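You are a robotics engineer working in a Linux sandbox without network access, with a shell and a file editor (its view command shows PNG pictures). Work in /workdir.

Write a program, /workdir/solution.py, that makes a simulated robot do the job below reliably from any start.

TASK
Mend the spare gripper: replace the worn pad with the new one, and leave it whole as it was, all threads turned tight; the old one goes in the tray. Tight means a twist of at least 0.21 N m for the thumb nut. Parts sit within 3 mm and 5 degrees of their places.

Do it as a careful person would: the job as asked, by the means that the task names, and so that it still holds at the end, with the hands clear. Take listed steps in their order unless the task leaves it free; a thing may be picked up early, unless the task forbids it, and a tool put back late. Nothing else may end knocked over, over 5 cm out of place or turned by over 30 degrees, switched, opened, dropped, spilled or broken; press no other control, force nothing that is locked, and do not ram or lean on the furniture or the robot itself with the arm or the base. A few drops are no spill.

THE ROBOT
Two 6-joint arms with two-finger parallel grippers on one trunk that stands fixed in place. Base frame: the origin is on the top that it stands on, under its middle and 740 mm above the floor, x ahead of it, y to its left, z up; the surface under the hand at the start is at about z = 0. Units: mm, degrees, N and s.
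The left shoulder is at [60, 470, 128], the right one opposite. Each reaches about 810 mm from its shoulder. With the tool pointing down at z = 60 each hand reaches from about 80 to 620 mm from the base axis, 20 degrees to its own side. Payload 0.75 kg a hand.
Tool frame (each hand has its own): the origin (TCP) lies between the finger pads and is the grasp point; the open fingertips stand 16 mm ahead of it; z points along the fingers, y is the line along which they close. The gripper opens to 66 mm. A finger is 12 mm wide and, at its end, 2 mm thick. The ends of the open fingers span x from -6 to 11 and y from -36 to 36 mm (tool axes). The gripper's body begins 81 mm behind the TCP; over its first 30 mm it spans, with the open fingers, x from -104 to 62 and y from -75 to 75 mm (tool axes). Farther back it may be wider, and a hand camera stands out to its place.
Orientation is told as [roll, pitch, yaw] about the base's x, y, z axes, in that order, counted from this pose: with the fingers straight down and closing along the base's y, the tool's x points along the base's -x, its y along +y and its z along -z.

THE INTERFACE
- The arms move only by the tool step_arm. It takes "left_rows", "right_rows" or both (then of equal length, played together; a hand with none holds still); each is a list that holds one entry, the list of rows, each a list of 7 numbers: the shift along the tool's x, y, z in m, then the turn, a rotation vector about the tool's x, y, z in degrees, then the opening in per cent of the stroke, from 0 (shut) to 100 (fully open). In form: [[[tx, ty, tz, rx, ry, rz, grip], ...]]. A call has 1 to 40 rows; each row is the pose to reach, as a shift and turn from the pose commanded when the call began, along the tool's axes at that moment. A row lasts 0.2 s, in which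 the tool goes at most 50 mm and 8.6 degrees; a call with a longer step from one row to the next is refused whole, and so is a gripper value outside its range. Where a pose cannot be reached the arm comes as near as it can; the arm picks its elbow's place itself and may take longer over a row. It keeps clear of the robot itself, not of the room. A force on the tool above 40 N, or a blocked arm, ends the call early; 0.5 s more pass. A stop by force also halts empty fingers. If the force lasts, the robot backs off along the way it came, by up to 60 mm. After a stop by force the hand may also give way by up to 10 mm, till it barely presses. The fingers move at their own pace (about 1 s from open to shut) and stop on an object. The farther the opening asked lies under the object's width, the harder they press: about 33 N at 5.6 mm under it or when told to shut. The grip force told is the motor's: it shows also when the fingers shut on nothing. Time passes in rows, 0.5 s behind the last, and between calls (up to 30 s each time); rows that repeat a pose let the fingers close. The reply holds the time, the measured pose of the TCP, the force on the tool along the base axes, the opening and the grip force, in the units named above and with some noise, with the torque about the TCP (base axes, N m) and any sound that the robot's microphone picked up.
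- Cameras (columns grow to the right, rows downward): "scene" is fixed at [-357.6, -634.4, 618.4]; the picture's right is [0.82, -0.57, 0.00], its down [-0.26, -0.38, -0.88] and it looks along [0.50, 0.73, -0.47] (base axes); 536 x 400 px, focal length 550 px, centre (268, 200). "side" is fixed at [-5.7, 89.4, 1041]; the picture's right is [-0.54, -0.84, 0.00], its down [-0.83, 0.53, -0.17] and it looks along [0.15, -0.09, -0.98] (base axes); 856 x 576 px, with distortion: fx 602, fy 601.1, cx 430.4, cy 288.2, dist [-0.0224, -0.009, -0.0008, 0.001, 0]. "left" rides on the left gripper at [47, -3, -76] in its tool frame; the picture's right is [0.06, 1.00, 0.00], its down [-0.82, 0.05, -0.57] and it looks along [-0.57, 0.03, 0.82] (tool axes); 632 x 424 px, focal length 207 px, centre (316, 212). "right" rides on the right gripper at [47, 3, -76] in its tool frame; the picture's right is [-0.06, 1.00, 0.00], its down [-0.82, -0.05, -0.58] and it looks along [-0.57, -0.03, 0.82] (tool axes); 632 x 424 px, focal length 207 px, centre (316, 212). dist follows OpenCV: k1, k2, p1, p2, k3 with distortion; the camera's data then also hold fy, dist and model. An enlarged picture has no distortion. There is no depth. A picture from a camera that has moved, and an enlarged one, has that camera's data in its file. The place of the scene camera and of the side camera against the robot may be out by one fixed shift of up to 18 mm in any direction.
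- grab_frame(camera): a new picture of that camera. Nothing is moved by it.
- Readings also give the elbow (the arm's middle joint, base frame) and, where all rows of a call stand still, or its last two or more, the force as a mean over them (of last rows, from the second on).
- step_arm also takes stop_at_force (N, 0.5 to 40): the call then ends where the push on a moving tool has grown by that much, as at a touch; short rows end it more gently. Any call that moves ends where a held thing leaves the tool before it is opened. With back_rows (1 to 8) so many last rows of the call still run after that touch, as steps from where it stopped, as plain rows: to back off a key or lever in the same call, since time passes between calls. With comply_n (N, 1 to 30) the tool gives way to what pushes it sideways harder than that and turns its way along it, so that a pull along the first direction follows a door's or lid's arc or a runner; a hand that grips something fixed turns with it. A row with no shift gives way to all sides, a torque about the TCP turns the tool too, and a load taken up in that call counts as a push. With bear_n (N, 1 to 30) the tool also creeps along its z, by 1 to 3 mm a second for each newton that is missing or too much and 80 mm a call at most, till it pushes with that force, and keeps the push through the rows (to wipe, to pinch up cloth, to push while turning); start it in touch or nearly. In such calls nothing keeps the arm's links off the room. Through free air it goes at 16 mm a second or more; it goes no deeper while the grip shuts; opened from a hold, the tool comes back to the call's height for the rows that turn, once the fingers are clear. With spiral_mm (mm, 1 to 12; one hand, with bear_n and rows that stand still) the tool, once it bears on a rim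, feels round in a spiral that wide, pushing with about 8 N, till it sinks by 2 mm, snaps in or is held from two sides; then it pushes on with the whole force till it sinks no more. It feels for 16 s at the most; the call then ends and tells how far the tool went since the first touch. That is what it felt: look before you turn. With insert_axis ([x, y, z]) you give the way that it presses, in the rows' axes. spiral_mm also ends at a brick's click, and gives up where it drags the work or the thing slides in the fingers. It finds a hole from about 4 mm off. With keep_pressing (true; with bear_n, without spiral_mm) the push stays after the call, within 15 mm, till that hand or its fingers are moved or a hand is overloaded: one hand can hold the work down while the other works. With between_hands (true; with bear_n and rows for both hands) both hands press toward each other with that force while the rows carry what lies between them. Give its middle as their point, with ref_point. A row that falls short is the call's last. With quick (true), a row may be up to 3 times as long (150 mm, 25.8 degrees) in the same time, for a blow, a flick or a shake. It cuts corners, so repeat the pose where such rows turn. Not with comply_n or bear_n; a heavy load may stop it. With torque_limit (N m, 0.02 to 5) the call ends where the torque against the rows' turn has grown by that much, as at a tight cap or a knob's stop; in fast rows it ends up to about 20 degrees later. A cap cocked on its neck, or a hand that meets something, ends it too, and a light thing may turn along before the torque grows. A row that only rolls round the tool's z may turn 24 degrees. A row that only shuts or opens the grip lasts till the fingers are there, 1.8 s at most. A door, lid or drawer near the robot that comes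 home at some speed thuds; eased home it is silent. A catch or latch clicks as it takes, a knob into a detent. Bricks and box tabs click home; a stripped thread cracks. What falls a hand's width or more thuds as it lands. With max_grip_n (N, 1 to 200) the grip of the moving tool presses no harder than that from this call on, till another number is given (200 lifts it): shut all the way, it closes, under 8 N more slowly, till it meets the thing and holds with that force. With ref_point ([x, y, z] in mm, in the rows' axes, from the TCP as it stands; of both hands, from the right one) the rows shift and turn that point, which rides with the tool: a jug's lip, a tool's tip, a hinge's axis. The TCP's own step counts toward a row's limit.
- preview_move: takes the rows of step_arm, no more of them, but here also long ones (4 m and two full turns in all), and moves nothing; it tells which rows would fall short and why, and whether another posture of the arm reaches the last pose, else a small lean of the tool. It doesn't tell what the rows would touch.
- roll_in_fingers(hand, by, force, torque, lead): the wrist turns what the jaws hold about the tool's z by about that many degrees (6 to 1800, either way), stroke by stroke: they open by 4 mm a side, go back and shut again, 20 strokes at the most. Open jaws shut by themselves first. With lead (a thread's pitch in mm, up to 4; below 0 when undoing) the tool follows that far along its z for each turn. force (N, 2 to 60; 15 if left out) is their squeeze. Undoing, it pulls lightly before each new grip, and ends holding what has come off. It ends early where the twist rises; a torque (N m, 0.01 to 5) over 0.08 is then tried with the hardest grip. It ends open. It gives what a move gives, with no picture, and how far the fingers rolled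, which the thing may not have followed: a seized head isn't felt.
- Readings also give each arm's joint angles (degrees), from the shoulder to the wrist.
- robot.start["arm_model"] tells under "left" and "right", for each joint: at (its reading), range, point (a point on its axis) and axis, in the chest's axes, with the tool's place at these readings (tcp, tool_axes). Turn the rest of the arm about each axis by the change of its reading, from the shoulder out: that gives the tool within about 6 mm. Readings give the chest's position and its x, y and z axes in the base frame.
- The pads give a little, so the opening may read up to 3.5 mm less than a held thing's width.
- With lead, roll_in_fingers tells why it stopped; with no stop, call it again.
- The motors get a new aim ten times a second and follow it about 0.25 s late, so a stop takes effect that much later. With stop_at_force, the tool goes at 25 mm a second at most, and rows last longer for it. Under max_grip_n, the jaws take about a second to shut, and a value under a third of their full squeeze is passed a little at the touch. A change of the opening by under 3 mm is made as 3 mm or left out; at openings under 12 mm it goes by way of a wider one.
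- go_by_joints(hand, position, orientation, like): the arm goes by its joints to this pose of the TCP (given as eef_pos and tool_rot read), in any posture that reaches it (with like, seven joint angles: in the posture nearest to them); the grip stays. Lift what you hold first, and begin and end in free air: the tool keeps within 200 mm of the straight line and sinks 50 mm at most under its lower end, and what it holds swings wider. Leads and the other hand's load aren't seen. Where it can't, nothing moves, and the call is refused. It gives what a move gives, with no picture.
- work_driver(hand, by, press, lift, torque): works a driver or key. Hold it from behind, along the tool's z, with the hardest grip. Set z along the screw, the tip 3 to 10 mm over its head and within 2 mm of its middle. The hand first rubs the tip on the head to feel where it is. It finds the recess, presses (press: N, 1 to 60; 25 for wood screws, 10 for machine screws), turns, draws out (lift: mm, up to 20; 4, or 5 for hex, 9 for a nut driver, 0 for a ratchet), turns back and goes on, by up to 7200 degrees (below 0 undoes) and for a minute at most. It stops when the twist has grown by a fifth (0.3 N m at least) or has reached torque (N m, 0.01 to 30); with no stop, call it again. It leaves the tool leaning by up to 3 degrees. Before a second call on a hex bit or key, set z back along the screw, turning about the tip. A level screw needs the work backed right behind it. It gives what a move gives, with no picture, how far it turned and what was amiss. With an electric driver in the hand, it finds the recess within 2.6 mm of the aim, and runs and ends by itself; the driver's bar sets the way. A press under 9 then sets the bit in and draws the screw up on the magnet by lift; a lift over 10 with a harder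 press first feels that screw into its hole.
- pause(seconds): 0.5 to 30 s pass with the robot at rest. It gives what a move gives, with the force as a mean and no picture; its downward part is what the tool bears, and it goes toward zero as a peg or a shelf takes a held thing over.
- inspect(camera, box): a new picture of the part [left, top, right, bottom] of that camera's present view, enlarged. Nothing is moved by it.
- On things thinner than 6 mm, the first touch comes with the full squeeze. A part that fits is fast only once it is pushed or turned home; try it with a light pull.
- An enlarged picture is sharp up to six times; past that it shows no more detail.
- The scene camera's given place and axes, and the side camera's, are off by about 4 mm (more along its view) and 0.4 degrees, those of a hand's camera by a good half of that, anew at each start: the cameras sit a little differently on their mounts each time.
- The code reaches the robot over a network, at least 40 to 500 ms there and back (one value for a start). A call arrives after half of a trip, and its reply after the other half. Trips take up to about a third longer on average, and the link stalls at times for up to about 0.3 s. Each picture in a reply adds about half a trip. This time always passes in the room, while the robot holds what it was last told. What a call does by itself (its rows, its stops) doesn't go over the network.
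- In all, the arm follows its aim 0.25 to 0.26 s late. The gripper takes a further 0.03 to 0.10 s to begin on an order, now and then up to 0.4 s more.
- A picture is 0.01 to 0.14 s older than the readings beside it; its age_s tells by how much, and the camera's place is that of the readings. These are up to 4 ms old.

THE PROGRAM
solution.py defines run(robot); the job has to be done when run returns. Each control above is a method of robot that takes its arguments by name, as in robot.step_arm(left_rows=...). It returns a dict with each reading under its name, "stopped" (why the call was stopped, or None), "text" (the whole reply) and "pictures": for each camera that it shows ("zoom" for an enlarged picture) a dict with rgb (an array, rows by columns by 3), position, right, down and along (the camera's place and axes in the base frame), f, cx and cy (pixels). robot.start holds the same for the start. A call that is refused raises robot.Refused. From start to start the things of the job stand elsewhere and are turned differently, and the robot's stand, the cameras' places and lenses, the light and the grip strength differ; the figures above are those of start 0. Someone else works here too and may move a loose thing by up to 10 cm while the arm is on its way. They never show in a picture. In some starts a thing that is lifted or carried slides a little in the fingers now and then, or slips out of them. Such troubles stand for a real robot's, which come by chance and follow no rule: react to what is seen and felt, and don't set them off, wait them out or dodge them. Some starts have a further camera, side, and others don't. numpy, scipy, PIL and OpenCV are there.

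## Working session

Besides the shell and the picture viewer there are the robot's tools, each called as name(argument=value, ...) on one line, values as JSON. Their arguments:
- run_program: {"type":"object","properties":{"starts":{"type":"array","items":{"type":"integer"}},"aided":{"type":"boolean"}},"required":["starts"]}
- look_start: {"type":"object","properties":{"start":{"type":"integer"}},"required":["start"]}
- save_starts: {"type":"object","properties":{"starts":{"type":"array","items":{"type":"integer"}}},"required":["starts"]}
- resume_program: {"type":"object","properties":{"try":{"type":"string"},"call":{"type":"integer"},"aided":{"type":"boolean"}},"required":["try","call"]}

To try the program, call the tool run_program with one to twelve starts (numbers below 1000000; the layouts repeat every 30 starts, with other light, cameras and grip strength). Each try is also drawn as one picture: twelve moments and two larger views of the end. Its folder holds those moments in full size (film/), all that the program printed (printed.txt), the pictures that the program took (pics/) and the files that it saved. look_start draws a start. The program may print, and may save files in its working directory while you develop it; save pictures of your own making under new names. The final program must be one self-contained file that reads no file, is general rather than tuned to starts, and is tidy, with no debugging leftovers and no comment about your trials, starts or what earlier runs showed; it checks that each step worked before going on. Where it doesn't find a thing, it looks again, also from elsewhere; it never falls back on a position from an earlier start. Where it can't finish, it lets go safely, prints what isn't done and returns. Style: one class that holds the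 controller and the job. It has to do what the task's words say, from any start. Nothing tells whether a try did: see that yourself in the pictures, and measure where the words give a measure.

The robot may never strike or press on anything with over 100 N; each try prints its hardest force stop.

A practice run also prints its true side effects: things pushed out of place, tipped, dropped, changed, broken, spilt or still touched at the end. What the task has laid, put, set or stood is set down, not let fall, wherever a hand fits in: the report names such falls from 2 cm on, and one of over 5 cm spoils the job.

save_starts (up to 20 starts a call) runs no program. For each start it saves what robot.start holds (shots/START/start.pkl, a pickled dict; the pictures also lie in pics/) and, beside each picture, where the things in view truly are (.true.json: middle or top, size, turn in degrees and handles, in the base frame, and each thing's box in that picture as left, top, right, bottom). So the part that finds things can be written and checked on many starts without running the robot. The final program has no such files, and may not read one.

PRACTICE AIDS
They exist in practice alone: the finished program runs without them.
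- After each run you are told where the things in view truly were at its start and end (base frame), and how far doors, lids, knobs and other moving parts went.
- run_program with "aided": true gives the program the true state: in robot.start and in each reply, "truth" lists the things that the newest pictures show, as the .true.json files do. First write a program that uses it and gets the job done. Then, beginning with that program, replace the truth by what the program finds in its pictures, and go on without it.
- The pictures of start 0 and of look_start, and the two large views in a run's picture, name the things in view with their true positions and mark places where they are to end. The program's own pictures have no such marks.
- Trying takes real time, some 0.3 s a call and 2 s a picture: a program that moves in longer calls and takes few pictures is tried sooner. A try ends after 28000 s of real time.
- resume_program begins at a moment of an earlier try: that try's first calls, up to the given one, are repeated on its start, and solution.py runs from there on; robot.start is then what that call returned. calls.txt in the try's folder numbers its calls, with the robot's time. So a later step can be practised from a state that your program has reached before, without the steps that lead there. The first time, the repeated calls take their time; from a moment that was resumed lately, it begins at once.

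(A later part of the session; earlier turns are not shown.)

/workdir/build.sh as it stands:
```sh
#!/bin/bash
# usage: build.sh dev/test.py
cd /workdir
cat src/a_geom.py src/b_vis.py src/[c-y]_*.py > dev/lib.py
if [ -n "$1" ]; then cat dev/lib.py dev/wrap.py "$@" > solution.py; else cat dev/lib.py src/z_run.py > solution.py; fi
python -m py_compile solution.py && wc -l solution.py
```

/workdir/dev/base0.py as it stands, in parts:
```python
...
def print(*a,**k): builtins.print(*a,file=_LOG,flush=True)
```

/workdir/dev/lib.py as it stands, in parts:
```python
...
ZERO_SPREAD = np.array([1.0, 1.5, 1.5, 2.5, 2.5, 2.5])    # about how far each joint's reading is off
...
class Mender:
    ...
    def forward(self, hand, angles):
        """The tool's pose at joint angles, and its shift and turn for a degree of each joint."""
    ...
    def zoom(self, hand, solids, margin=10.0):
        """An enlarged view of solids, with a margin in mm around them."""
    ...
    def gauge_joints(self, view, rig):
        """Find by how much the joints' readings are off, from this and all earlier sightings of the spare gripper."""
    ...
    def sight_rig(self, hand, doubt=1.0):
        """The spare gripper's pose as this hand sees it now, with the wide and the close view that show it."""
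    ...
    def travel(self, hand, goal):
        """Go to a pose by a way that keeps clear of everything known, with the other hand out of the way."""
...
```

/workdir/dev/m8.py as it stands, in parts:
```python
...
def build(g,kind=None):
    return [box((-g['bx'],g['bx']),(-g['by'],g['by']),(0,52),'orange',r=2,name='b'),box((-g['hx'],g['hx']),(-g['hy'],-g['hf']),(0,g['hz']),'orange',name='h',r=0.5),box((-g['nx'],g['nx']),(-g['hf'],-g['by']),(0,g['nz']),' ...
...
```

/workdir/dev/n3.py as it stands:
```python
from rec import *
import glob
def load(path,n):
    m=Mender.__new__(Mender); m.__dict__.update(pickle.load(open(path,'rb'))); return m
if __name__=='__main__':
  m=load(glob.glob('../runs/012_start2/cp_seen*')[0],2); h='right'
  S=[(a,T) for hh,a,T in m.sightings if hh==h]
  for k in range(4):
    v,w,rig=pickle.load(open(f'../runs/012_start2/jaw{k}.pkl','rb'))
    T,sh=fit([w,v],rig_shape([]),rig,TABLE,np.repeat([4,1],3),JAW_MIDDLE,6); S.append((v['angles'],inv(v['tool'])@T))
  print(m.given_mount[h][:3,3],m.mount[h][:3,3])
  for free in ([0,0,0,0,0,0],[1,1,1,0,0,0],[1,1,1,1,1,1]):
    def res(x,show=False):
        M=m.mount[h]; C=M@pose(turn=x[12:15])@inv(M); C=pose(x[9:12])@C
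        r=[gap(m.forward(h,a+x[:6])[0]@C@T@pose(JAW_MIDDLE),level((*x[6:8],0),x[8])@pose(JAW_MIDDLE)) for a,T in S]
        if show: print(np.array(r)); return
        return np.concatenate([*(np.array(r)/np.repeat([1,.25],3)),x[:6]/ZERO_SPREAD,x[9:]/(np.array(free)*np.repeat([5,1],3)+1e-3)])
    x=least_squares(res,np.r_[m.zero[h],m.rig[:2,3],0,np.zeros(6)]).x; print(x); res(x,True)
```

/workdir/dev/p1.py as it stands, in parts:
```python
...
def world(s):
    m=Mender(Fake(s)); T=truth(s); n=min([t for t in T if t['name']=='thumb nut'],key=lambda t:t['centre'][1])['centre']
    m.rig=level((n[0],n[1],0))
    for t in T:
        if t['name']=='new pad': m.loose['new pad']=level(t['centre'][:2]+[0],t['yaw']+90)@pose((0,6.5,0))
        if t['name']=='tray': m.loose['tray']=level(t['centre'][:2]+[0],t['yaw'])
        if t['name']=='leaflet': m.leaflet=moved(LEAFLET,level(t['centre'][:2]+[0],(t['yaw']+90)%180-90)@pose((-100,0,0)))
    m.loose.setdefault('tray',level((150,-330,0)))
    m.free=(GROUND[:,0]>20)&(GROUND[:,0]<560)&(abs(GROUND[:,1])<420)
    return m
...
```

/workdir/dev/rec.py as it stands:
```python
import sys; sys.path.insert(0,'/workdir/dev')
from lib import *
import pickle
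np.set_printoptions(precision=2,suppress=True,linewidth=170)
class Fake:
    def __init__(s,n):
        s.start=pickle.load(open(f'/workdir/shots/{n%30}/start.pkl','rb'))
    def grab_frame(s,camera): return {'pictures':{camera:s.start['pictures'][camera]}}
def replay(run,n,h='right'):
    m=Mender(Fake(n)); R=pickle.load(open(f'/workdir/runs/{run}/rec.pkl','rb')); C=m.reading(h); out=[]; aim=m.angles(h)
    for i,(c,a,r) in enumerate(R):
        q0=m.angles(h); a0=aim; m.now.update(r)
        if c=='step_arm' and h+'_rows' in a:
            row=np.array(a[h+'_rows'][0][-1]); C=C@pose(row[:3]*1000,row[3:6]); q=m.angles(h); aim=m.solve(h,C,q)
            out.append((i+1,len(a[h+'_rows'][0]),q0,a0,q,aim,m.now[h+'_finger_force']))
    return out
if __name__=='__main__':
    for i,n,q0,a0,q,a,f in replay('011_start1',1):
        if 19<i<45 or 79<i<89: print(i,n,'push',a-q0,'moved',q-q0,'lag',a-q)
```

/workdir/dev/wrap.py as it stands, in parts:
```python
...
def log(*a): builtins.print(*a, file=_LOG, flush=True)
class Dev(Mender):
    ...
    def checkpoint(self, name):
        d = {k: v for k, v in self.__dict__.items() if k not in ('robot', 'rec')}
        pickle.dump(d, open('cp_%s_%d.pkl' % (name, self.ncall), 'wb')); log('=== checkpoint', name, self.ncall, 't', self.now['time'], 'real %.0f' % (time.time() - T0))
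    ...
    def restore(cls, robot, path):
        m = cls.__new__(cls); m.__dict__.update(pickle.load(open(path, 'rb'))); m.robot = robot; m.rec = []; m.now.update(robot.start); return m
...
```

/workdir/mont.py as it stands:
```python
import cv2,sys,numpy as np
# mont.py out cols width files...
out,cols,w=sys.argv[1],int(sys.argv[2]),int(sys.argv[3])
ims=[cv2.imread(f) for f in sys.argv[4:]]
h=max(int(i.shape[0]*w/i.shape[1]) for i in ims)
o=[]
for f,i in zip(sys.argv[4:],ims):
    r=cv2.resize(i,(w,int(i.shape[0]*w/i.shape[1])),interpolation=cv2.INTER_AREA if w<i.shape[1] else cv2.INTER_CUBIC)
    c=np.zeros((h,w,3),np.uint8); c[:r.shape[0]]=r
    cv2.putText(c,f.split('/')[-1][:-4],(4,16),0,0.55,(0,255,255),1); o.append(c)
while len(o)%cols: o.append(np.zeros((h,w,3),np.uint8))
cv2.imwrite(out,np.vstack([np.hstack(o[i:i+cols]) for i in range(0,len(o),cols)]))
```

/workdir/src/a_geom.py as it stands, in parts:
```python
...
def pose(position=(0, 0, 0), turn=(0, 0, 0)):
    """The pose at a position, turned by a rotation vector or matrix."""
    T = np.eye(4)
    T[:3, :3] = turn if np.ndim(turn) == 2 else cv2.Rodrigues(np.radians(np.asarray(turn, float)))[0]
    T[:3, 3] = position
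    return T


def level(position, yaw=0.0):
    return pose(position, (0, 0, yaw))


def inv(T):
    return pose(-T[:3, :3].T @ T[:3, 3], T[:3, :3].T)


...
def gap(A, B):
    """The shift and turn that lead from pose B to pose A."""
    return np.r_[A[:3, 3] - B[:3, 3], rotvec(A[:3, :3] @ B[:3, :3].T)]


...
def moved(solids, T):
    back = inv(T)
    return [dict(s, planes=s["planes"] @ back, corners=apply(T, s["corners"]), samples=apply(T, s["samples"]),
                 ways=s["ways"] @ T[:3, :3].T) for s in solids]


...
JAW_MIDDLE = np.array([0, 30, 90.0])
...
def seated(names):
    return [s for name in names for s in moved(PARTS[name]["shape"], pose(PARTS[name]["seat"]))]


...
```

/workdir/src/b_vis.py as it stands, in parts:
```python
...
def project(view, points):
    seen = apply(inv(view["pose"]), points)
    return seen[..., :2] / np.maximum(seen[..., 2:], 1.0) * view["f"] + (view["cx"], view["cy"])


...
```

```bash
cd /workdir/dev && sed -i "s/(t\['yaw'\]+90)%180-90/t['yaw']%180-90/" p1.py && python p1.py
```

```text
0 [220. -28.] [65.85 80.69] park [ 100. -120.] [ 100. -206.] tray True | left yaw 90 tilt 30 room 14  0.6s
1 [ 270. -128.] [160.19  43.91] park [ 160. -220.] [ 120. -166.] tray True | right yaw -90 tilt 0 room 15  0.6s
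2 [270. -28.] [130.48  56.68] park [140. -60.] [ 254. -160.] tray True | right yaw 90 tilt 0 room 19  0.7s
3 [ 270. -128.] [171.57 151.25] park [ 140. -200.] [ 100. -266.] tray True | left yaw 90 tilt 15 room 25  0.8s
4 [ 270. -128.] [197.45 224.46] park [ 140. -140.] [ 294. -260.] tray True | left yaw 90 tilt 15 room 31  0.9s
5 [ 270. -178.] [288.82 129.26] park [ 140. -260.] [ 140. -186.] tray True | left yaw 90 tilt 30 room 36  0.9s
6 [170. -78.] [165.23 246.5 ] park [ 180. -220.] [ 195.76 -295.76] tray True | left yaw 90 tilt 0 room 37  0.8s
7 [ 220. -128.] [148.79 207.95] park [ 100. -220.] [ 106. -140.] tray True | left yaw 90 tilt 15 room 41  0.8s
8 [170. -78.] [ 16.79 314.55] park [  80. -200.] [ 160. -194.] tray True | left yaw 90 tilt 0 room 12  0.5s
9 [ 270. -128.] [143.6  -64.87] park [ 140. -200.] [  74. -240.] tray True | right yaw -90 tilt 0 room 24  0.7s
10 [220. -78.] [124.45 184.48] park [ 180. -280.] [ 234. -240.] tray True | left yaw 90 tilt 0 room 18  0.8s
11 [320. -78.] [121.05 187.09] park [ 200. -160.] [ 160. -226.] tray True | left yaw 90 tilt 0 room 72  0.8s
12 [270. -28.] [134.43  51.65] park [ 160. -120.] [  94. -160.] tray True | right yaw -90 tilt 0 room 26  0.7s
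13 [270. -28.] [111.35  60.57] park [ 140. -120.] [140. -46.] tray True | right yaw 90 tilt 0 room 22  0.7s
14 [220. -28.] [266.25 377.21] park [ 260. -160.] [ 200. -294.] tray True | left yaw 90 tilt 0 room 36  0.8s
15 [270. -28.] [151.52 140.68] park [140. -60.] [140.  14.] tray True | left yaw 90 tilt 0 room 15  0.7s
16 [270. -78.] [218.63 251.61] park [ 160. -160.] [ 120. -226.] tray True | left yaw 90 tilt 0 room 17  0.8s
17 [270. -28.] [357.38   3.76] park [160. -80.] [140.  -6.] tray True | right yaw -90 tilt 0 room 20  0.7s
18 [320. -28.] [423.5  67. ] park [ 200. -120.] [160. -66.] tray True | left yaw 90 tilt 0 room 24  0.9s
19 [170. -78.] [ 66.27 141.68] park [  80. -200.] [  80. -286.] tray True | left yaw -90 tilt 15 room 19  0.7s
20 [270. -28.] [180.85  53.69] park [ 160. -120.] [  94. -160.] tray True | left yaw 90 tilt 15 room 14  0.7s
21 [270. -78.] [118.89 279.78] park [ 160. -160.] [ 120. -226.] tray True | left yaw 90 tilt 0 room 43  0.8s
22 [220. -78.] [278.63 229.39] park [ 100. -160.] [  94. -240.] tray True | left yaw 90 tilt 0 room 23  0.8s
23 [220. -78.] [259.94 253.36] park [ 100. -160.] [ 135.76 -215.76] tray True | left yaw 90 tilt 0 room 28  0.8s
24 [270. -78.] [359.45 -84.79] park [ 140. -100.] [ 275.76 -195.76] tray True | right yaw 90 tilt 0 room 20  0.7s
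25 [ 270. -128.] [205.26 178.18] park [  80. -220.] [ 120. -146.] tray True | left yaw -90 tilt 15 room 16  0.8s
26 [270. -78.] [147.85 116.84] park [ 160. -160.] [ 120. -226.] tray True | left yaw 90 tilt 0 room 19  0.7s
27 [270. -78.] [276.35 284.43] park [140. -60.] [ 274. -220.] tray True | left yaw 90 tilt 0 room 30  0.7s
28 [ 270. -178.] [213.77 163.5 ] park [ 140. -260.] [ 140. -186.] tray True | left yaw 90 tilt 30 room 85  0.9s
29 [270. -28.] [ 53.65 106.36] park [ 140. -100.] [  74. -140.] tray True | left yaw 90 tilt 0 room 18  0.7s
```

run_program(starts=[2,5], aided=true)

```text
start 2: the program crashed; ended at 319 s after 181 calls; force stops 0; side effects: none; picture: runs/013_start2/film.png
truly, at the start (base frame, mm): finger pad middle [270.0, 124.0, 88.0], turned 90.0 degrees; pad keeper middle [270.0, 162.0, 93.0], turned 90.0 degrees; new pad middle [135.0, 52.0, 26.0], turned -46.0 degrees; pad keeper middle [270.0, -22.0, 93.0], turned -90.0 degrees; thumb nut middle [270.0, 168.0, 107.0], turned -90.0 degrees; thumb nut middle [270.0, -28.0, 107.0], turned -90.0 degrees; worn pad middle [270.0, 16.0, 88.0], turned -90.0 degrees; scrap tray top [151.0, -179.0, 4.0], turned -89.0 degrees; leaflet middle [469.0, -28.0, 133.0], turned -91.0 degrees; tray middle [151.0, -179.0, 15.0], turned -89.0 degrees
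truly, at the end (base frame, mm): finger pad middle [270.0, 124.0, 88.0], turned 90.0 degrees; pad keeper middle [270.0, 162.0, 93.0], turned 90.0 degrees; new pad middle [270.0, 16.0, 88.0], turned -90.0 degrees; pad keeper middle [270.0, -22.0, 93.0], turned -90.0 degrees; thumb nut middle [270.0, 168.0, 107.0], turned -90.0 degrees; thumb nut middle [135.0, -61.0, 9.0], turned 12.0 degrees; worn pad middle [144.0, -176.0, 30.0], turned -178.0 degrees; scrap tray top [151.0, -179.0, 4.0], turned -89.0 degrees; tray middle [151.0, -179.0, 15.0], turned -89.0 degrees; leaflet middle [469.0, -28.0, 133.0], turned -91.0 degrees
Traceback (most recent call last):
  File "solution.py", line 1262, in run
    h = m.fetch('nut'); m.checkpoint('gotnut')
  File "solution.py", line 1050, in fetch
    chosen, hold, place = self.next_grip(name)
                          ~~~~~~~~~~~~~~^^^^^^
  File "solution.py", line 975, in next_grip
    raise Trouble(f"the {name} lies where neither hand can take it")
<run_path>.Trouble: the nut lies where neither hand can take it

start 5: the program crashed; ended at 0 s after 0 calls; force stops 0; side effects: none; picture: runs/013_start5/film.png
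truly, at the start (base frame, mm): finger pad middle [270.0, -26.0, 88.0], turned 90.0 degrees; pad keeper middle [270.0, 12.0, 93.0], turned 90.0 degrees; new pad middle [285.0, 124.0, 26.0], turned -126.0 degrees; pad keeper middle [270.0, -172.0, 93.0], turned -90.0 degrees; thumb nut middle [270.0, 18.0, 107.0], turned -90.0 degrees; thumb nut middle [270.0, -178.0, 107.0], turned -90.0 degrees; worn pad middle [270.0, -134.0, 88.0], turned -90.0 degrees; scrap tray top [225.0, -344.0, 4.0], turned -124.0 degrees; leaflet middle [474.0, -183.0, 133.0], turned -93.0 degrees; tray middle [225.0, -344.0, 15.0], turned -124.0 degrees
truly, at the end (base frame, mm): finger pad middle [270.0, -26.0, 88.0], turned 90.0 degrees; pad keeper middle [270.0, 12.0, 93.0], turned 90.0 degrees; new pad middle [285.0, 124.0, 26.0], turned -126.0 degrees; pad keeper middle [270.0, -172.0, 93.0], turned -90.0 degrees; thumb nut middle [270.0, 18.0, 107.0], turned -90.0 degrees; thumb nut middle [270.0, -178.0, 107.0], turned -90.0 degrees; worn pad middle [270.0, -134.0, 88.0], turned -90.0 degrees; scrap tray top [225.0, -344.0, 4.0], turned -124.0 degrees; leaflet middle [474.0, -183.0, 133.0], turned -93.0 degrees; tray middle [225.0, -344.0, 15.0], turned -124.0 degrees
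Traceback (most recent call last):
  File "solution.py", line 1248, in run
    m.survey(); m.checkpoint('survey')
    ~~~~~~~~^^
  File "solution.py", line 1073, in survey
    self.move(hand, raised(self.tool(hand), max(0, 290 - self.tool(hand)[2, 3])))
    ~~~~~~~~~^^^^^^^^^^^^^^^^^^^^^^^^^^^^^^^^^^^^^^^^^^^^^^^^^^^^^^^^^^^^^^^^^^^^
  File "solution.py", line 593, in move
    self.run_free(hand, self.way_to(hand, goal, pace))
                        ~~~~~~~~~~~^^^^^^^^^^^^^^^^^^
  File "solution.py", line 589, in way_to
    raise Trouble(f"the {hand} hand cannot reach {goal[:3, 3].round()}")
<run_path>.Trouble: the left hand cannot reach [285.  43. 290.]
```

```bash
cd /workdir; cut -c1-200 runs/013_start2/log.txt | sed -n '12,200p' | grep -v "^  zero"
```

```text
     truth new pad [135.0, 52.0, 26.0] -46.0 0 mine-true [ 2.72 -1.    0.  ] yaw 1.0 tilt 0.0
[[ 371.13 -211.12    0.  ]
 [ 385.93  212.62    0.  ]] ['tray', 'new pad']
  fit 6 share 0.87 moved [ 2.15 -0.21  0.84 -0.48 -0.41 -0.17] at [276.65 -28.35   1.09] yaw 0.4 tilt 0.6
  fit 7 share 0.83 moved [ 0.18 -0.17  0.19 -0.05  0.02  0.04] at [276.82 -28.6    1.31] yaw 0.4 tilt 0.7
  fit 8 share 0.93 moved [ 1.07  0.25  0.07 -0.18  0.02 -0.14] at [274.97 -24.98   0.17] yaw 0.3 tilt 0.2
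  fit 9 share 0.92 moved [-0.03 -0.01 -0.23  0.09  0.06 -0.  ] at [274.85 -24.85  -0.11] yaw 0.3 tilt 0.1
  settle 0 [-0.33 -0.41  0.32  0.25  0.08  0.  ]
  settle 0 [-0.83  1.    1.17  0.26 -0.04 -0.  ]
  settle 2 [-0.22  0.93  1.14  0.36 -0.04  0.2 ]
  settle 0 [-0.31 -0.6   0.23 -0.14 -0.06  0.  ]
  settle 0 [-0.75 -0.59  0.18 -0.15  0.12 -0.  ]
  settle 0 [-1.3  -0.75  0.66 -0.37  0.3  -0.  ]
  settle 2 [-0.63 -0.81 -0.17 -0.24 -0.    0.28]
  settle 4 [ 0.24 -0.24  0.73 -0.03 -0.18  0.08]
=== checkpoint undone 73 t 126.6 real 165
  fit 10 share 0.80 moved [ 0.16  1.48 -0.87 -0.46  0.1  -0.01] at [140.63 -58.68  61.03] yaw 174.3 tilt 0.7
  held nut [-0.33  4.82  8.22] tool z in part [-0.   -0.01 -1.  ] open 28.4
     truth nut [135.0, -59.0, 73.0] 12.0 0 mine-true [ 5.62  0.42 -2.97] yaw 72.3 tilt 0.7
  lower 2 above -3.3 [-1.14  1.21  3.29  0.38  0.27 -0.08] F [0.9, -1.7, 8.5] None
=== checkpoint nutdown 80 t 142.0 real 185
  fit 11 share 0.94 moved [ 0.22  0.11 -0.1  -0.18 -0.06 -0.04] at [274.57 -25.04  -0.  ] yaw 0.4 tilt 0.2
  fit 12 share 0.93 moved [-0.15  0.   -0.14 -0.1   0.03 -0.03] at [274.35 -25.19  -0.09] yaw 0.3 tilt 0.3
  settle 0 [-0.14  0.81  0.57  0.22 -0.18  0.2 ]
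  fit 13 share 0.94 moved [ 0.07  0.09 -0.28 -0.98 -0.02 -0.03] at [273.97 -24.06 125.44] yaw 0.5 tilt 1.4
  held keeper [-0.08  5.1   3.2 ] tool z in part [-0.    0.01 -1.  ] open 35.3
     truth keeper [270.0, -22.0, 131.0] -90.0 0 mine-true [ 3.92  4.06 -0.71] yaw 0.5 tilt 1.4
  fit 14 share 0.95 moved [ 0.4   0.03  0.41 -0.03 -1.1  -0.07] at [ 275.35 -160.67   64.87] yaw -90.4 tilt 0.7
  held keeper [-0.05  4.69  2.79] tool z in part [-0.   -0.01 -1.  ] open 35.3
     truth keeper [274.0, -163.0, 70.0] 179.0 1 mine-true [ 7.29  2.27 -0.06] yaw 0.6 tilt 0.7
  lower 2 above -0.6 [-0.18  0.64  0.59 -0.05 -0.19  0.22] F [0.4, -0.4, 3.7] None
=== checkpoint keeperdown 95 t 171.8 real 223
  fit 15 share 0.89 moved [ 0.66  0.18  0.44 -0.09 -0.08  0.16] at [275.18 -24.5    0.48] yaw 0.6 tilt 0.1
  fit 16 share 0.86 moved [ 0.03 -0.07 -0.19 -0.    0.01 -0.01] at [275.19 -24.58   0.3 ] yaw 0.6 tilt 0.1
  settle 2 [ 0.41 -0.43 -1.12 -0.18  0.02 -0.  ]
  fit 17 share 0.80 moved [-0.01 -0.12  0.13  0.19 -0.06 -0.12] at [273.54  26.33 101.78] yaw 0.4 tilt 0.2
  held worn pad [ 0.01  0.55 32.99] tool z in part [-0. -0. -1.] open 38.9
     truth worn pad [270.0, 15.0, 127.0] -90.0 0 mine-true [3.53 4.87 0.79] yaw 0.4 tilt 0.2
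  fit 18 share 0.95 moved [-1.82  0.09  2.18  0.02 -0.16  1.43] at [ 155.71 -176.56   17.18] yaw 1.4 tilt 0.2
  fit 19 share 0.95 moved [-1.82  0.09  2.18  0.02 -0.16  1.43] at [ 155.71 -176.56   17.18] yaw 1.4 tilt 0.2
  fit 20 share 0.95 moved [-0.16 -0.07 -0.07  0.12  0.34 -0.05] at [ 157.82 -176.83   65.26] yaw -88.6 tilt 0.1
  held worn pad [-0.05  0.71 33.06] tool z in part [ 0.    0.01 -1.  ] open 38.9
     truth worn pad [145.0, -178.0, 92.0] -178.0 0 mine-true [ 6.36  1.01 -0.72] yaw -0.6 tilt 0.1
  lower 5 above -3.4 [ 0.12 -0.9   3.37 -0.25  0.18 -0.06] F [0.0, -1.6, 5.5] None
=== checkpoint discarded 119 t 216.6 real 272
  fit 21 share 0.98 moved [-0.22 -0.01 -1.21 -0.02 -0.01 -0.8 ] at [134.81  56.19  23.79] yaw -0.8 tilt 0.0
  fit 22 share 0.83 moved [-0.73  0.86 -1.24  0.02  0.02 -0.63] at [134.79  56.24  25.76] yaw -0.6 tilt 0.0
  fit 23 share 0.40 moved [ 0.73  0.77 -0.16  0.01  0.    1.37] at [136.79  55.23  24.84] yaw 1.4 tilt 0.0
  fit 24 share 0.25 moved [-0.17 -2.4  -0.14 -0.01 -0.   -0.11] at [135.88  48.46  26.86] yaw -0.1 tilt 0.0
  fit 25 share 0.21 moved [ 1.78  0.61  0.06  0.   -0.01 -3.05] at [134.24  61.24  12.06] yaw -3.1 tilt 0.0
  fit 26 share 0.22 moved [ 0.58  1.81 -0.08 -0.   -0.01 -4.12] at [133.6   64.09  18.55] yaw -4.1 tilt 0.0
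  settle 5 [ 0.55  0.64 -0.2   0.05 -0.12  0.14]
  fit 27 share 0.94 moved [ 0.56 -0.58 -1.05 -0.27 -0.16 -0.07] at [132.26  56.9   36.66] yaw 44.0 tilt 0.1
  held new pad [-0.01  0.73 33.25] tool z in part [-0.    0.01 -1.  ] open 38.9
     truth new pad [134.0, 51.0, 64.0] -46.0 0 mine-true [ 2.78  1.29 -1.33] yaw -0.0 tilt 0.1
=== checkpoint got 132 t 240.8 real 297
  fit 28 share 0.84 moved [-0.29  0.6  -0.31 -0.25  0.01  0.14] at [273.73 -23.5   -0.18] yaw 0.4 tilt 0.2
  fit 29 share 0.81 moved [-0.15  0.09 -0.69  0.2   0.08 -0.03] at [273.45 -23.09  -0.98] yaw 0.4 tilt 0.1
  fit 30 share 0.95 moved [-0.05 -0.05  0.05 -0.02 -0.04 -0.01] at [270.87  22.92  94.54] yaw 0.8 tilt 1.1
  held new pad [ 0.04  0.78 33.2 ] tool z in part [-0.    0.01 -1.  ] open 38.9
     truth new pad [268.0, 13.0, 123.0] -90.0 1 mine-true [ 3.27  3.81 -2.37] yaw 0.8 tilt 1.1
  settle 8 [-0.09 -0.39  1.82  0.02 -0.13 -0.04]
=== checkpoint lined 145 t 260.0 real 326
 c 145 t 260.0 tool [273.97  30.91 137.6 ] yaw 90.4 lag [-0.09 -1.33  0.69  0.36 -0.31  0.06] F [3.0, 5.7, -0.2] [0.0, 0.0, 0.0] g 38.9 32.9 None
  lower 1 above 1.4 [-0.28  0.57 -1.38 -0.08  0.07 -0.01] F [1.8, 4.1, 0.5] None
 c 146 t 261.2 tool [274.06  29.93 134.8 ] yaw 90.4 lag [ 0.22 -1.03  0.55  0.3  -0.44  0.36] F [1.8, 4.1, 0.5] [-0.08, 0.06, -0.03] g 38.9 32.9 None
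  lower 1 above -2.1 [-0.5   0.66  2.12 -0.08  0.06  0.19] F [0.4, 0.1, 1.3] None
 c 147 t 263.2 tool [274.28  29.84 121.3 ] yaw 90.2 lag [ 0.11  0.31 -0.18  0.5   0.25  0.05] F [0.4, 0.1, 1.3] [-0.17, 0.06, 0.02] g 38.9 33.3 None
  lower 2 above 0.4 [-0.62  0.78 -0.37 -0.08  0.06  0.16] F [1.2, 0.6, 9.4] None
 c 149 t 265.6 tool [274.4   29.72 111.8 ] yaw 90.2 lag [ 0.28  0.31  0.53  0.49 -0.46 -0.2 ] F [1.2, 0.6, 9.4] [-0.35, 0.01, -0.02] g 38.9 32.6 None
=== checkpoint fitted 151 t 269.4 real 337
  fit 31 share 0.99 moved [-0.11 -0.18 -0.25 -0.    0.03 -0.09] at [ 278.94 -159.2     4.75] yaw -0.1 tilt 0.0
  fit 32 share 0.99 moved [-0.11 -0.18 -0.25 -0.    0.03 -0.09] at [ 278.94 -159.2     4.75] yaw -0.1 tilt 0.0
  settle 0 [ 0.16  0.76  0.07 -0.01 -0.05  0.38]
  fit 33 share 0.96 moved [ 1.63 -0.11  1.56 -0.16  1.54 -0.14] at [ 273.4  -159.2    42.39] yaw -90.2 tilt 1.5
  held keeper [-0.08  4.25  1.83] tool z in part [-0.    0.03 -1.  ] open 35.3
     truth keeper [272.0, -162.0, 48.0] 180.0 1 mine-true [ 7.51  2.7  -0.74] yaw -0.2 tilt 1.5
=== checkpoint got 159 t 285.4 real 356
  fit 34 share 0.91 moved [ 0.23 -0.61  0.97 -0.24 -0.07 -0.12] at [274.63 -24.83   1.09] yaw 0.2 tilt 0.3
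  fit 35 share 0.88 moved [ 0.04  0.25  0.08 -0.09 -0.06  0.03] at [274.78 -24.71   1.22] yaw 0.3 tilt 0.4
  fit 36 share 0.92 moved [-0.04  0.06 -0.13  0.13 -0.12 -0.01] at [275.42 -25.12 117.89] yaw -0.2 tilt 0.2
  held keeper [-0.04  4.19  1.96] tool z in part [-0.01  0.02 -1.  ] open 35.3
     truth keeper [271.0, -24.0, 123.0] -90.0 1 mine-true [ 4.43  4.87 -0.1 ] yaw -0.2 tilt 0.2
  settle 5 [-0.16  0.36  0.68  0.2  -0.04 -0.05]
=== checkpoint lined 169 t 303.0 real 386
 c 169 t 303.0 tool [274.53 -17.41 129.31] yaw 90.1 lag [-0.1  -0.33 -0.39  0.43 -0.24 -0.06] F [-0.6, -0.3, -1.2] [-0.02, -0.02, 0.01] g 35.3 33.0 None
  lower 1 above -2.9 [-0.12  0.25  2.93 -0.1   0.07  0.01] F [0.9, 2.6, -0.4] None
 c 170 t 304.3 tool [274.47 -17.36 121.08] yaw 90.0 lag [ 0.04  0.   -0.21  0.39  0.45  0.21] F [0.9, 2.6, -0.4] [0.01, 0.04, 0.04] g 35.3 32.8 None
  lower 1 above 0.2 [-0.13  0.03 -0.19 -0.19  0.17  0.04] F [-0.8, 0.7, -0.5] None
 c 171 t 305.6 tool [274.49 -17.14 117.2 ] yaw 90.0 lag [ 0.03  0.51  0.16  0.38  0.08 -0.09] F [-0.8, 0.7, -0.5] [0.01, -0.05, -0.02] g 35.3 33.0 None
  lower 5 above -2.8 [-0.81 -0.95  2.79 -0.19  0.08  0.11] F [-0.2, 1.1, 8.7] None
 c 176 t 310.4 tool [275.17 -16.16 105.22] yaw 90.0 lag [-0.08  0.32  0.87  0.36 -0.48 -0.28] F [-0.2, 1.1, 8.7] [-0.24, -0.06, -0.06] g 35.3 32.8 None
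=== checkpoint fitted 178 t 314.3 real 403
  fit 37 share 0.71 moved [-0.18 -0.19  0.24 -0.   -0.   -0.  ] at [140.3  -58.58   6.24] yaw -0.0 tilt 0.0
  fit 38 share 0.71 moved [-0.18 -0.19  0.24 -0.   -0.   -0.  ] at [140.3  -58.58   6.24] yaw -0.0 tilt 0.0
  fit 39 share 0.64 moved [-0.35 -0.65 -0.46 -0.   -0.   -1.21] at [139.86 -61.15  11.54] yaw -1.2 tilt 0.0
  fit 40 share 0.64 moved [-0.35 -0.65 -0.46 -0.   -0.   -1.21] at [139.86 -61.15  11.54] yaw -1.2 tilt 0.0
  fit 41 share 0.47 moved [-0.09 -0.22 -0.13 -0.   -0.    0.29] at [139.8  -60.77  14.1 ] yaw 0.3 tilt 0.0
  fit 42 share 0.48 moved [-0.03 -0.78 -0.13  0.    0.   -0.69] at [140.45 -61.49  14.1 ] yaw -0.7 tilt 0.0
```

```bash
cd /workdir && python mont.py /tmp/m.png 3 632 runs/013_start2/fit0{37,39,41,10,36,21}.jpg
```

```text
(no output)
```

View /tmp/m.png

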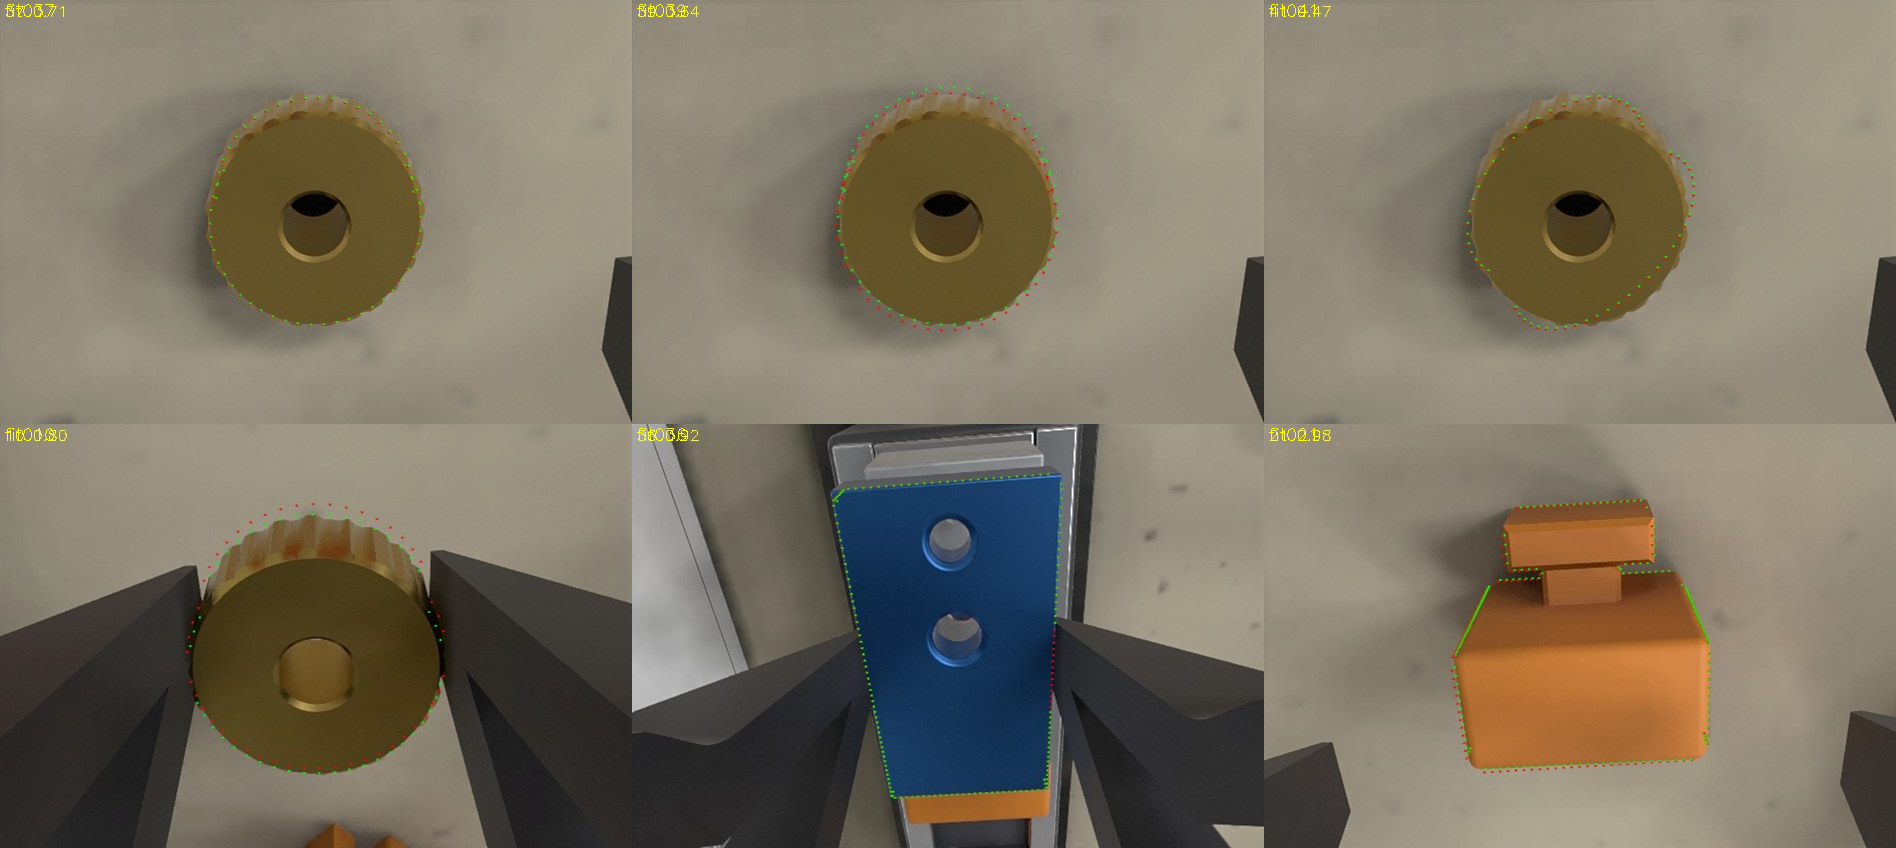

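```bash
cd /workdir && cat > dev/t7.py <<'E'
def run(robot):
    m = Dev.restore(robot, '/workdir/runs/013_start2/cp_survey_19.pkl' if False else CP); h = 'right'
    V = []
    for k, (p, yaw, tilt) in enumerate((((0, 0, 150), 90, 0), ((0, 0, 150), -90, 0), ((0, 0, 150), 0, 0), ((-40, 0, 135), 180, 0), ((-90, 0, 130), 0, -35), ((0, -90, 130), 90, -35), ((0, 0, 150), 90, 25))):
        G = level(p, yaw) @ pose(turn=(0, 180 + tilt, 0))
        try: m.travel(h, m.rig @ G)
        except Trouble as e: log(e); continue
        rig, vs = m.sight_rig(h); m.gauge_joints(vs[-1], rig)
        v = m.zoom(h, moved(seated(['nut']), m.rig), 6)
        V.append(dict(v, pose=inv(rig) @ vs[-1]['pose'])); cv2.imwrite('nut%d.png' % k, v['rgb'][:, :, ::-1])
    pickle.dump(V, open('V.pkl', 'wb')); m.checkpoint('views')
E
cat > res.sh <<'E'
#!/bin/bash
# usage: res.sh run checkpoint-glob test.py  -> builds with CP set, prints call number
f=$(ls /workdir/runs/$1/cp_$2*.pkl | tail -1); echo "CP = '$f'" > /tmp/cp.py; shift; shift; /workdir/build.sh /tmp/cp.py "$@"; echo $f
E
chmod +x res.sh; ./res.sh 013_start2 survey dev/t7.py; head -30 runs/013_start2/calls.txt | cut -c1-100 | tail -14
```

```text
1256 solution.py
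/workdir/runs/013_start2/cp_survey_19.pkl
17 21.0 s grab_frame
18 23.9 s step_arm
19 23.9 s grab_frame
20 26.9 s step_arm
21 30.7 s step_arm
22 30.8 s grab_frame
23 31.6 s inspect
24 35.8 s step_arm
25 35.9 s grab_frame
26 36.8 s inspect
27 40.1 s step_arm
28 42.2 s step_arm
29 43.6 s step_arm
30 46.8 s step_arm
```

resume_program(try="013_start2", call=19, aided=true)

```text
start 2: the program ran to its end; ended at 86 s after 28 calls; force stops 0; side effects: none; picture: runs/014_start2/film.png
truly, at the start (base frame, mm): finger pad middle [270.0, 124.0, 88.0], turned 90.0 degrees; pad keeper middle [270.0, 162.0, 93.0], turned 90.0 degrees; new pad middle [135.0, 52.0, 26.0], turned -46.0 degrees; pad keeper middle [270.0, -22.0, 93.0], turned -90.0 degrees; thumb nut middle [270.0, 168.0, 107.0], turned -90.0 degrees; thumb nut middle [270.0, -28.0, 107.0], turned -90.0 degrees; worn pad middle [270.0, 16.0, 88.0], turned -90.0 degrees; scrap tray top [151.0, -179.0, 4.0], turned -89.0 degrees; leaflet middle [469.0, -28.0, 133.0], turned -91.0 degrees; tray middle [151.0, -179.0, 15.0], turned -89.0 degrees
truly, at the end (base frame, mm): finger pad middle [270.0, 124.0, 88.0], turned 90.0 degrees; pad keeper middle [270.0, 162.0, 93.0], turned 90.0 degrees; new pad middle [135.0, 52.0, 26.0], turned -46.0 degrees; pad keeper middle [270.0, -22.0, 93.0], turned -90.0 degrees; thumb nut middle [270.0, 168.0, 107.0], turned -90.0 degrees; thumb nut middle [270.0, -28.0, 107.0], turned -90.0 degrees; worn pad middle [270.0, 16.0, 88.0], turned -90.0 degrees; scrap tray top [151.0, -179.0, 4.0], turned -89.0 degrees; tray middle [151.0, -179.0, 15.0], turned -89.0 degrees; leaflet middle [469.0, -28.0, 133.0], turned -91.0 degrees
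```

```bash
cd /workdir && cut -c1-160 runs/014_start2/log.txt; cd dev; cat > g6.py <<'E'
from n3 import *
V=pickle.load(open('../runs/014_start2/V.pkl','rb')); ims=[]
a=np.linspace(0,2*np.pi,60)
for v in V:
    im=cv2.convertScaleAbs(np.ascontiguousarray(v['rgb'][:,:,::-1]),alpha=1.3)
    for r,z,c in((15,116,(0,255,0)),(15,104.5,(0,0,255)),(4.5,116,(255,0,0)),(8,98,(255,255,0)),(15,106,(255,0,255))):
        for u in project(v,np.c_[r*np.cos(a),r*np.sin(a),z+0*a]): cv2.circle(im,(int((u[0]-.5)*8),int((u[1]-.5)*8)),6,c,-1,cv2.LINE_AA,3)
    ims.append(im[:,106:-106] if im.shape[:2]==(424,632) else cv2.resize(im,(632,424))[:,106:-106])
ims+= [ims[0]*0]*(8-len(ims))
cv2.imwrite('/tmp/m.png',cv2.resize(np.vstack([np.hstack(ims[:4]),np.hstack(ims[4:])]),None,fx=1.18,fy=1.18))
m=load(glob.glob('../runs/014_start2/cp_views*')[0],2); h='right'
S=[(a,T) for hh,a,T in m.sightings if hh==h]
for free in ([0,0,0,0,0,0],[1,1,0,0,0,0],[1,1,1,0,0,0],[1,1,1,1,1,1]):
    def res(x,show=False):
        M=m.mount[h]; C=M@pose(turn=x[12:15])@inv(M); C=pose(x[9:12])@C
        r=[gap(m.forward(h,a+x[:6])[0]@C@T@pose(JAW_MIDDLE),level((*x[6:8],0),x[8])@pose(JAW_MIDDLE)) for a,T in S]
        if show: print(np.array(r)); return
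        return np.concatenate([*(np.array(r)/np.repeat([1,.25],3)),x[:6]/ZERO_SPREAD,x[9:]/(np.array(free)*np.repeat([5,1],3)+1e-3)])
    x=least_squares(res,np.r_[m.zero[h],m.rig[:2,3],0,np.zeros(6)]).x; print(x); res(x,True)
E
python g6.py
```

```text
  fit 1 share 0.95 moved [ 2.97  0.07  0.69 -0.56 -0.3  -0.1 ] at [277.32 -28.2    0.99] yaw 0.4 tilt 0.6
  fit 2 share 0.93 moved [-0.03 -0.28 -0.34  0.08  0.05 -0.04] at [277.19 -28.36   0.6 ] yaw 0.4 tilt 0.5
  zero right [ 0.23 -0.62  0.06  1.97 -2.99 -1.34] rig [273.88 -24.92] 0.29
  fit 3 share 0.88 moved [-0.38  0.48  0.48  0.04  0.13  0.07] at [273.33 -24.37   0.46] yaw 0.4 tilt 0.1
  fit 4 share 0.89 moved [-0.03  0.01 -0.01 -0.04  0.01 -0.03] at [273.26 -24.42   0.47] yaw 0.3 tilt 0.1
  zero right [ 0.18 -0.58  0.05  1.9  -3.04 -1.48] rig [274.46 -24.75] 0.40
  fit 5 share 0.89 moved [-0.32 -0.33  0.25  0.05 -0.02 -0.07] at [274.14 -25.     0.23] yaw 0.3 tilt 0.1
  fit 6 share 0.88 moved [ 0.05  0.05  0.05 -0.06  0.04  0.01] at [274.13 -25.05   0.31] yaw 0.3 tilt 0.0
  zero right [ 0.16 -0.55  0.02  1.9  -3.05 -1.53] rig [274.53 -24.78] 0.42
  fit 7 share 0.98 moved [ 0.33 -0.46 -0.14  0.06 -0.13 -0.02] at [275.05 -25.15  -0.17] yaw 0.4 tilt 0.1
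  fit 8 share 0.93 moved [-0.07  0.08 -0.01 -0.01 -0.01 -0.03] at [274.99 -25.08  -0.18] yaw 0.4 tilt 0.1
  zero right [ 0.12 -0.43 -0.19  1.92 -2.94 -1.67] rig [275.02 -24.56] 0.51
  fit 9 share 0.85 moved [ 0.66 -2.05 -1.72 -0.13 -0.08  0.  ] at [275.81 -26.81  -1.65] yaw 0.5 tilt 0.2
  fit 10 share 0.79 moved [-0.17 -0.1   0.   -0.02  0.07 -0.06] at [275.5  -26.94  -1.64] yaw 0.5 tilt 0.2
  zero right [ 0.19 -0.1  -0.74  1.87 -2.73 -1.59] rig [275.36 -23.23] 0.48
  fit 11 share 0.80 moved [ 3.07  1.65  2.5  -0.   -0.17 -0.36] at [278.52 -21.59   2.51] yaw 0.1 tilt 0.2
  fit 12 share 0.77 moved [-0.25 -0.05 -0.15  0.2  -0.1  -0.01] at [278.43 -21.32   2.25] yaw 0.1 tilt 0.3
  zero right [ 0.26 -0.53 -0.05  1.81 -2.94 -1.4 ] rig [274.35 -24.95] 0.35
the right hand has no clear way to [274. -25. 150.]
=== checkpoint views 47 t 82.4 real 104
[  0.    -0.44  -0.19   1.69  -2.86  -1.25 277.05 -25.74  -0.06  -0.     0.     0.    -0.     0.     0.  ]
[[-0.78  1.45  0.71 -0.32 -0.02  0.1 ]
 [ 0.13 -0.24 -0.36 -0.25 -0.31  0.01]
 [-0.46  0.35  0.15 -0.17 -0.08  0.08]
 [-0.53 -0.17  0.21 -0.18 -0.14  0.  ]
 [-0.08 -0.39  0.   -0.11 -0.3   0.01]
 [ 0.18 -1.92 -0.71  0.04 -0.25  0.07]
 [ 1.55  0.92  0.73 -0.02 -0.15 -0.29]]
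[  0.    -0.4   -0.24   1.69  -2.85  -1.27 277.05 -25.46  -0.04  -0.14   0.38  -0.    -0.     0.     0.  ]
[[-0.68  1.69  0.75 -0.32 -0.01  0.1 ]
 [-0.23 -0.24 -0.41 -0.25 -0.3   0.02]
 [-0.05  0.07  0.1  -0.16 -0.08  0.08]
 [-0.37  0.08  0.16 -0.18 -0.14  0.01]
 [-0.2  -0.89 -0.04 -0.11 -0.29  0.01]
 [ 0.28 -1.65 -0.69  0.02 -0.25  0.06]
 [ 1.25  0.94  0.88 -0.01 -0.16 -0.29]]
[  0.    -0.4   -0.24   1.69  -2.85  -1.27 277.05 -25.45  -0.04  -0.15   0.38  -0.06  -0.     0.     0.  ]
[[-0.66  1.69  0.77 -0.32 -0.01  0.1 ]
 [-0.23 -0.22 -0.4  -0.25 -0.3   0.02]
 [-0.05  0.07  0.11 -0.17 -0.07  0.08]
 [-0.36  0.08  0.16 -0.18 -0.13  0.01]
 [-0.21 -0.88 -0.04 -0.11 -0.29  0.01]
 [ 0.25 -1.65 -0.69  0.02 -0.24  0.06]
 [ 1.26  0.91  0.89 -0.01 -0.16 -0.29]]
[ -0.    -0.39  -0.23   1.69  -2.85  -1.18 277.03 -25.44   0.06  -0.1    0.    -0.09  -0.02   0.17  -0.11]
[[-0.74  1.81  0.93 -0.26 -0.03  0.09]
 [-0.15 -0.25 -0.43 -0.24 -0.22  0.01]
 [-0.06 -0.    0.06 -0.2  -0.15  0.08]
 [-0.3  -0.01  0.17 -0.12 -0.16 -0.  ]
 [-0.19 -0.81 -0.13 -0.2  -0.27  0.01]
 [ 0.27 -1.61 -0.67  0.02 -0.27  0.08]
 [ 1.17  0.87  0.87  0.   -0.14 -0.26]]
```

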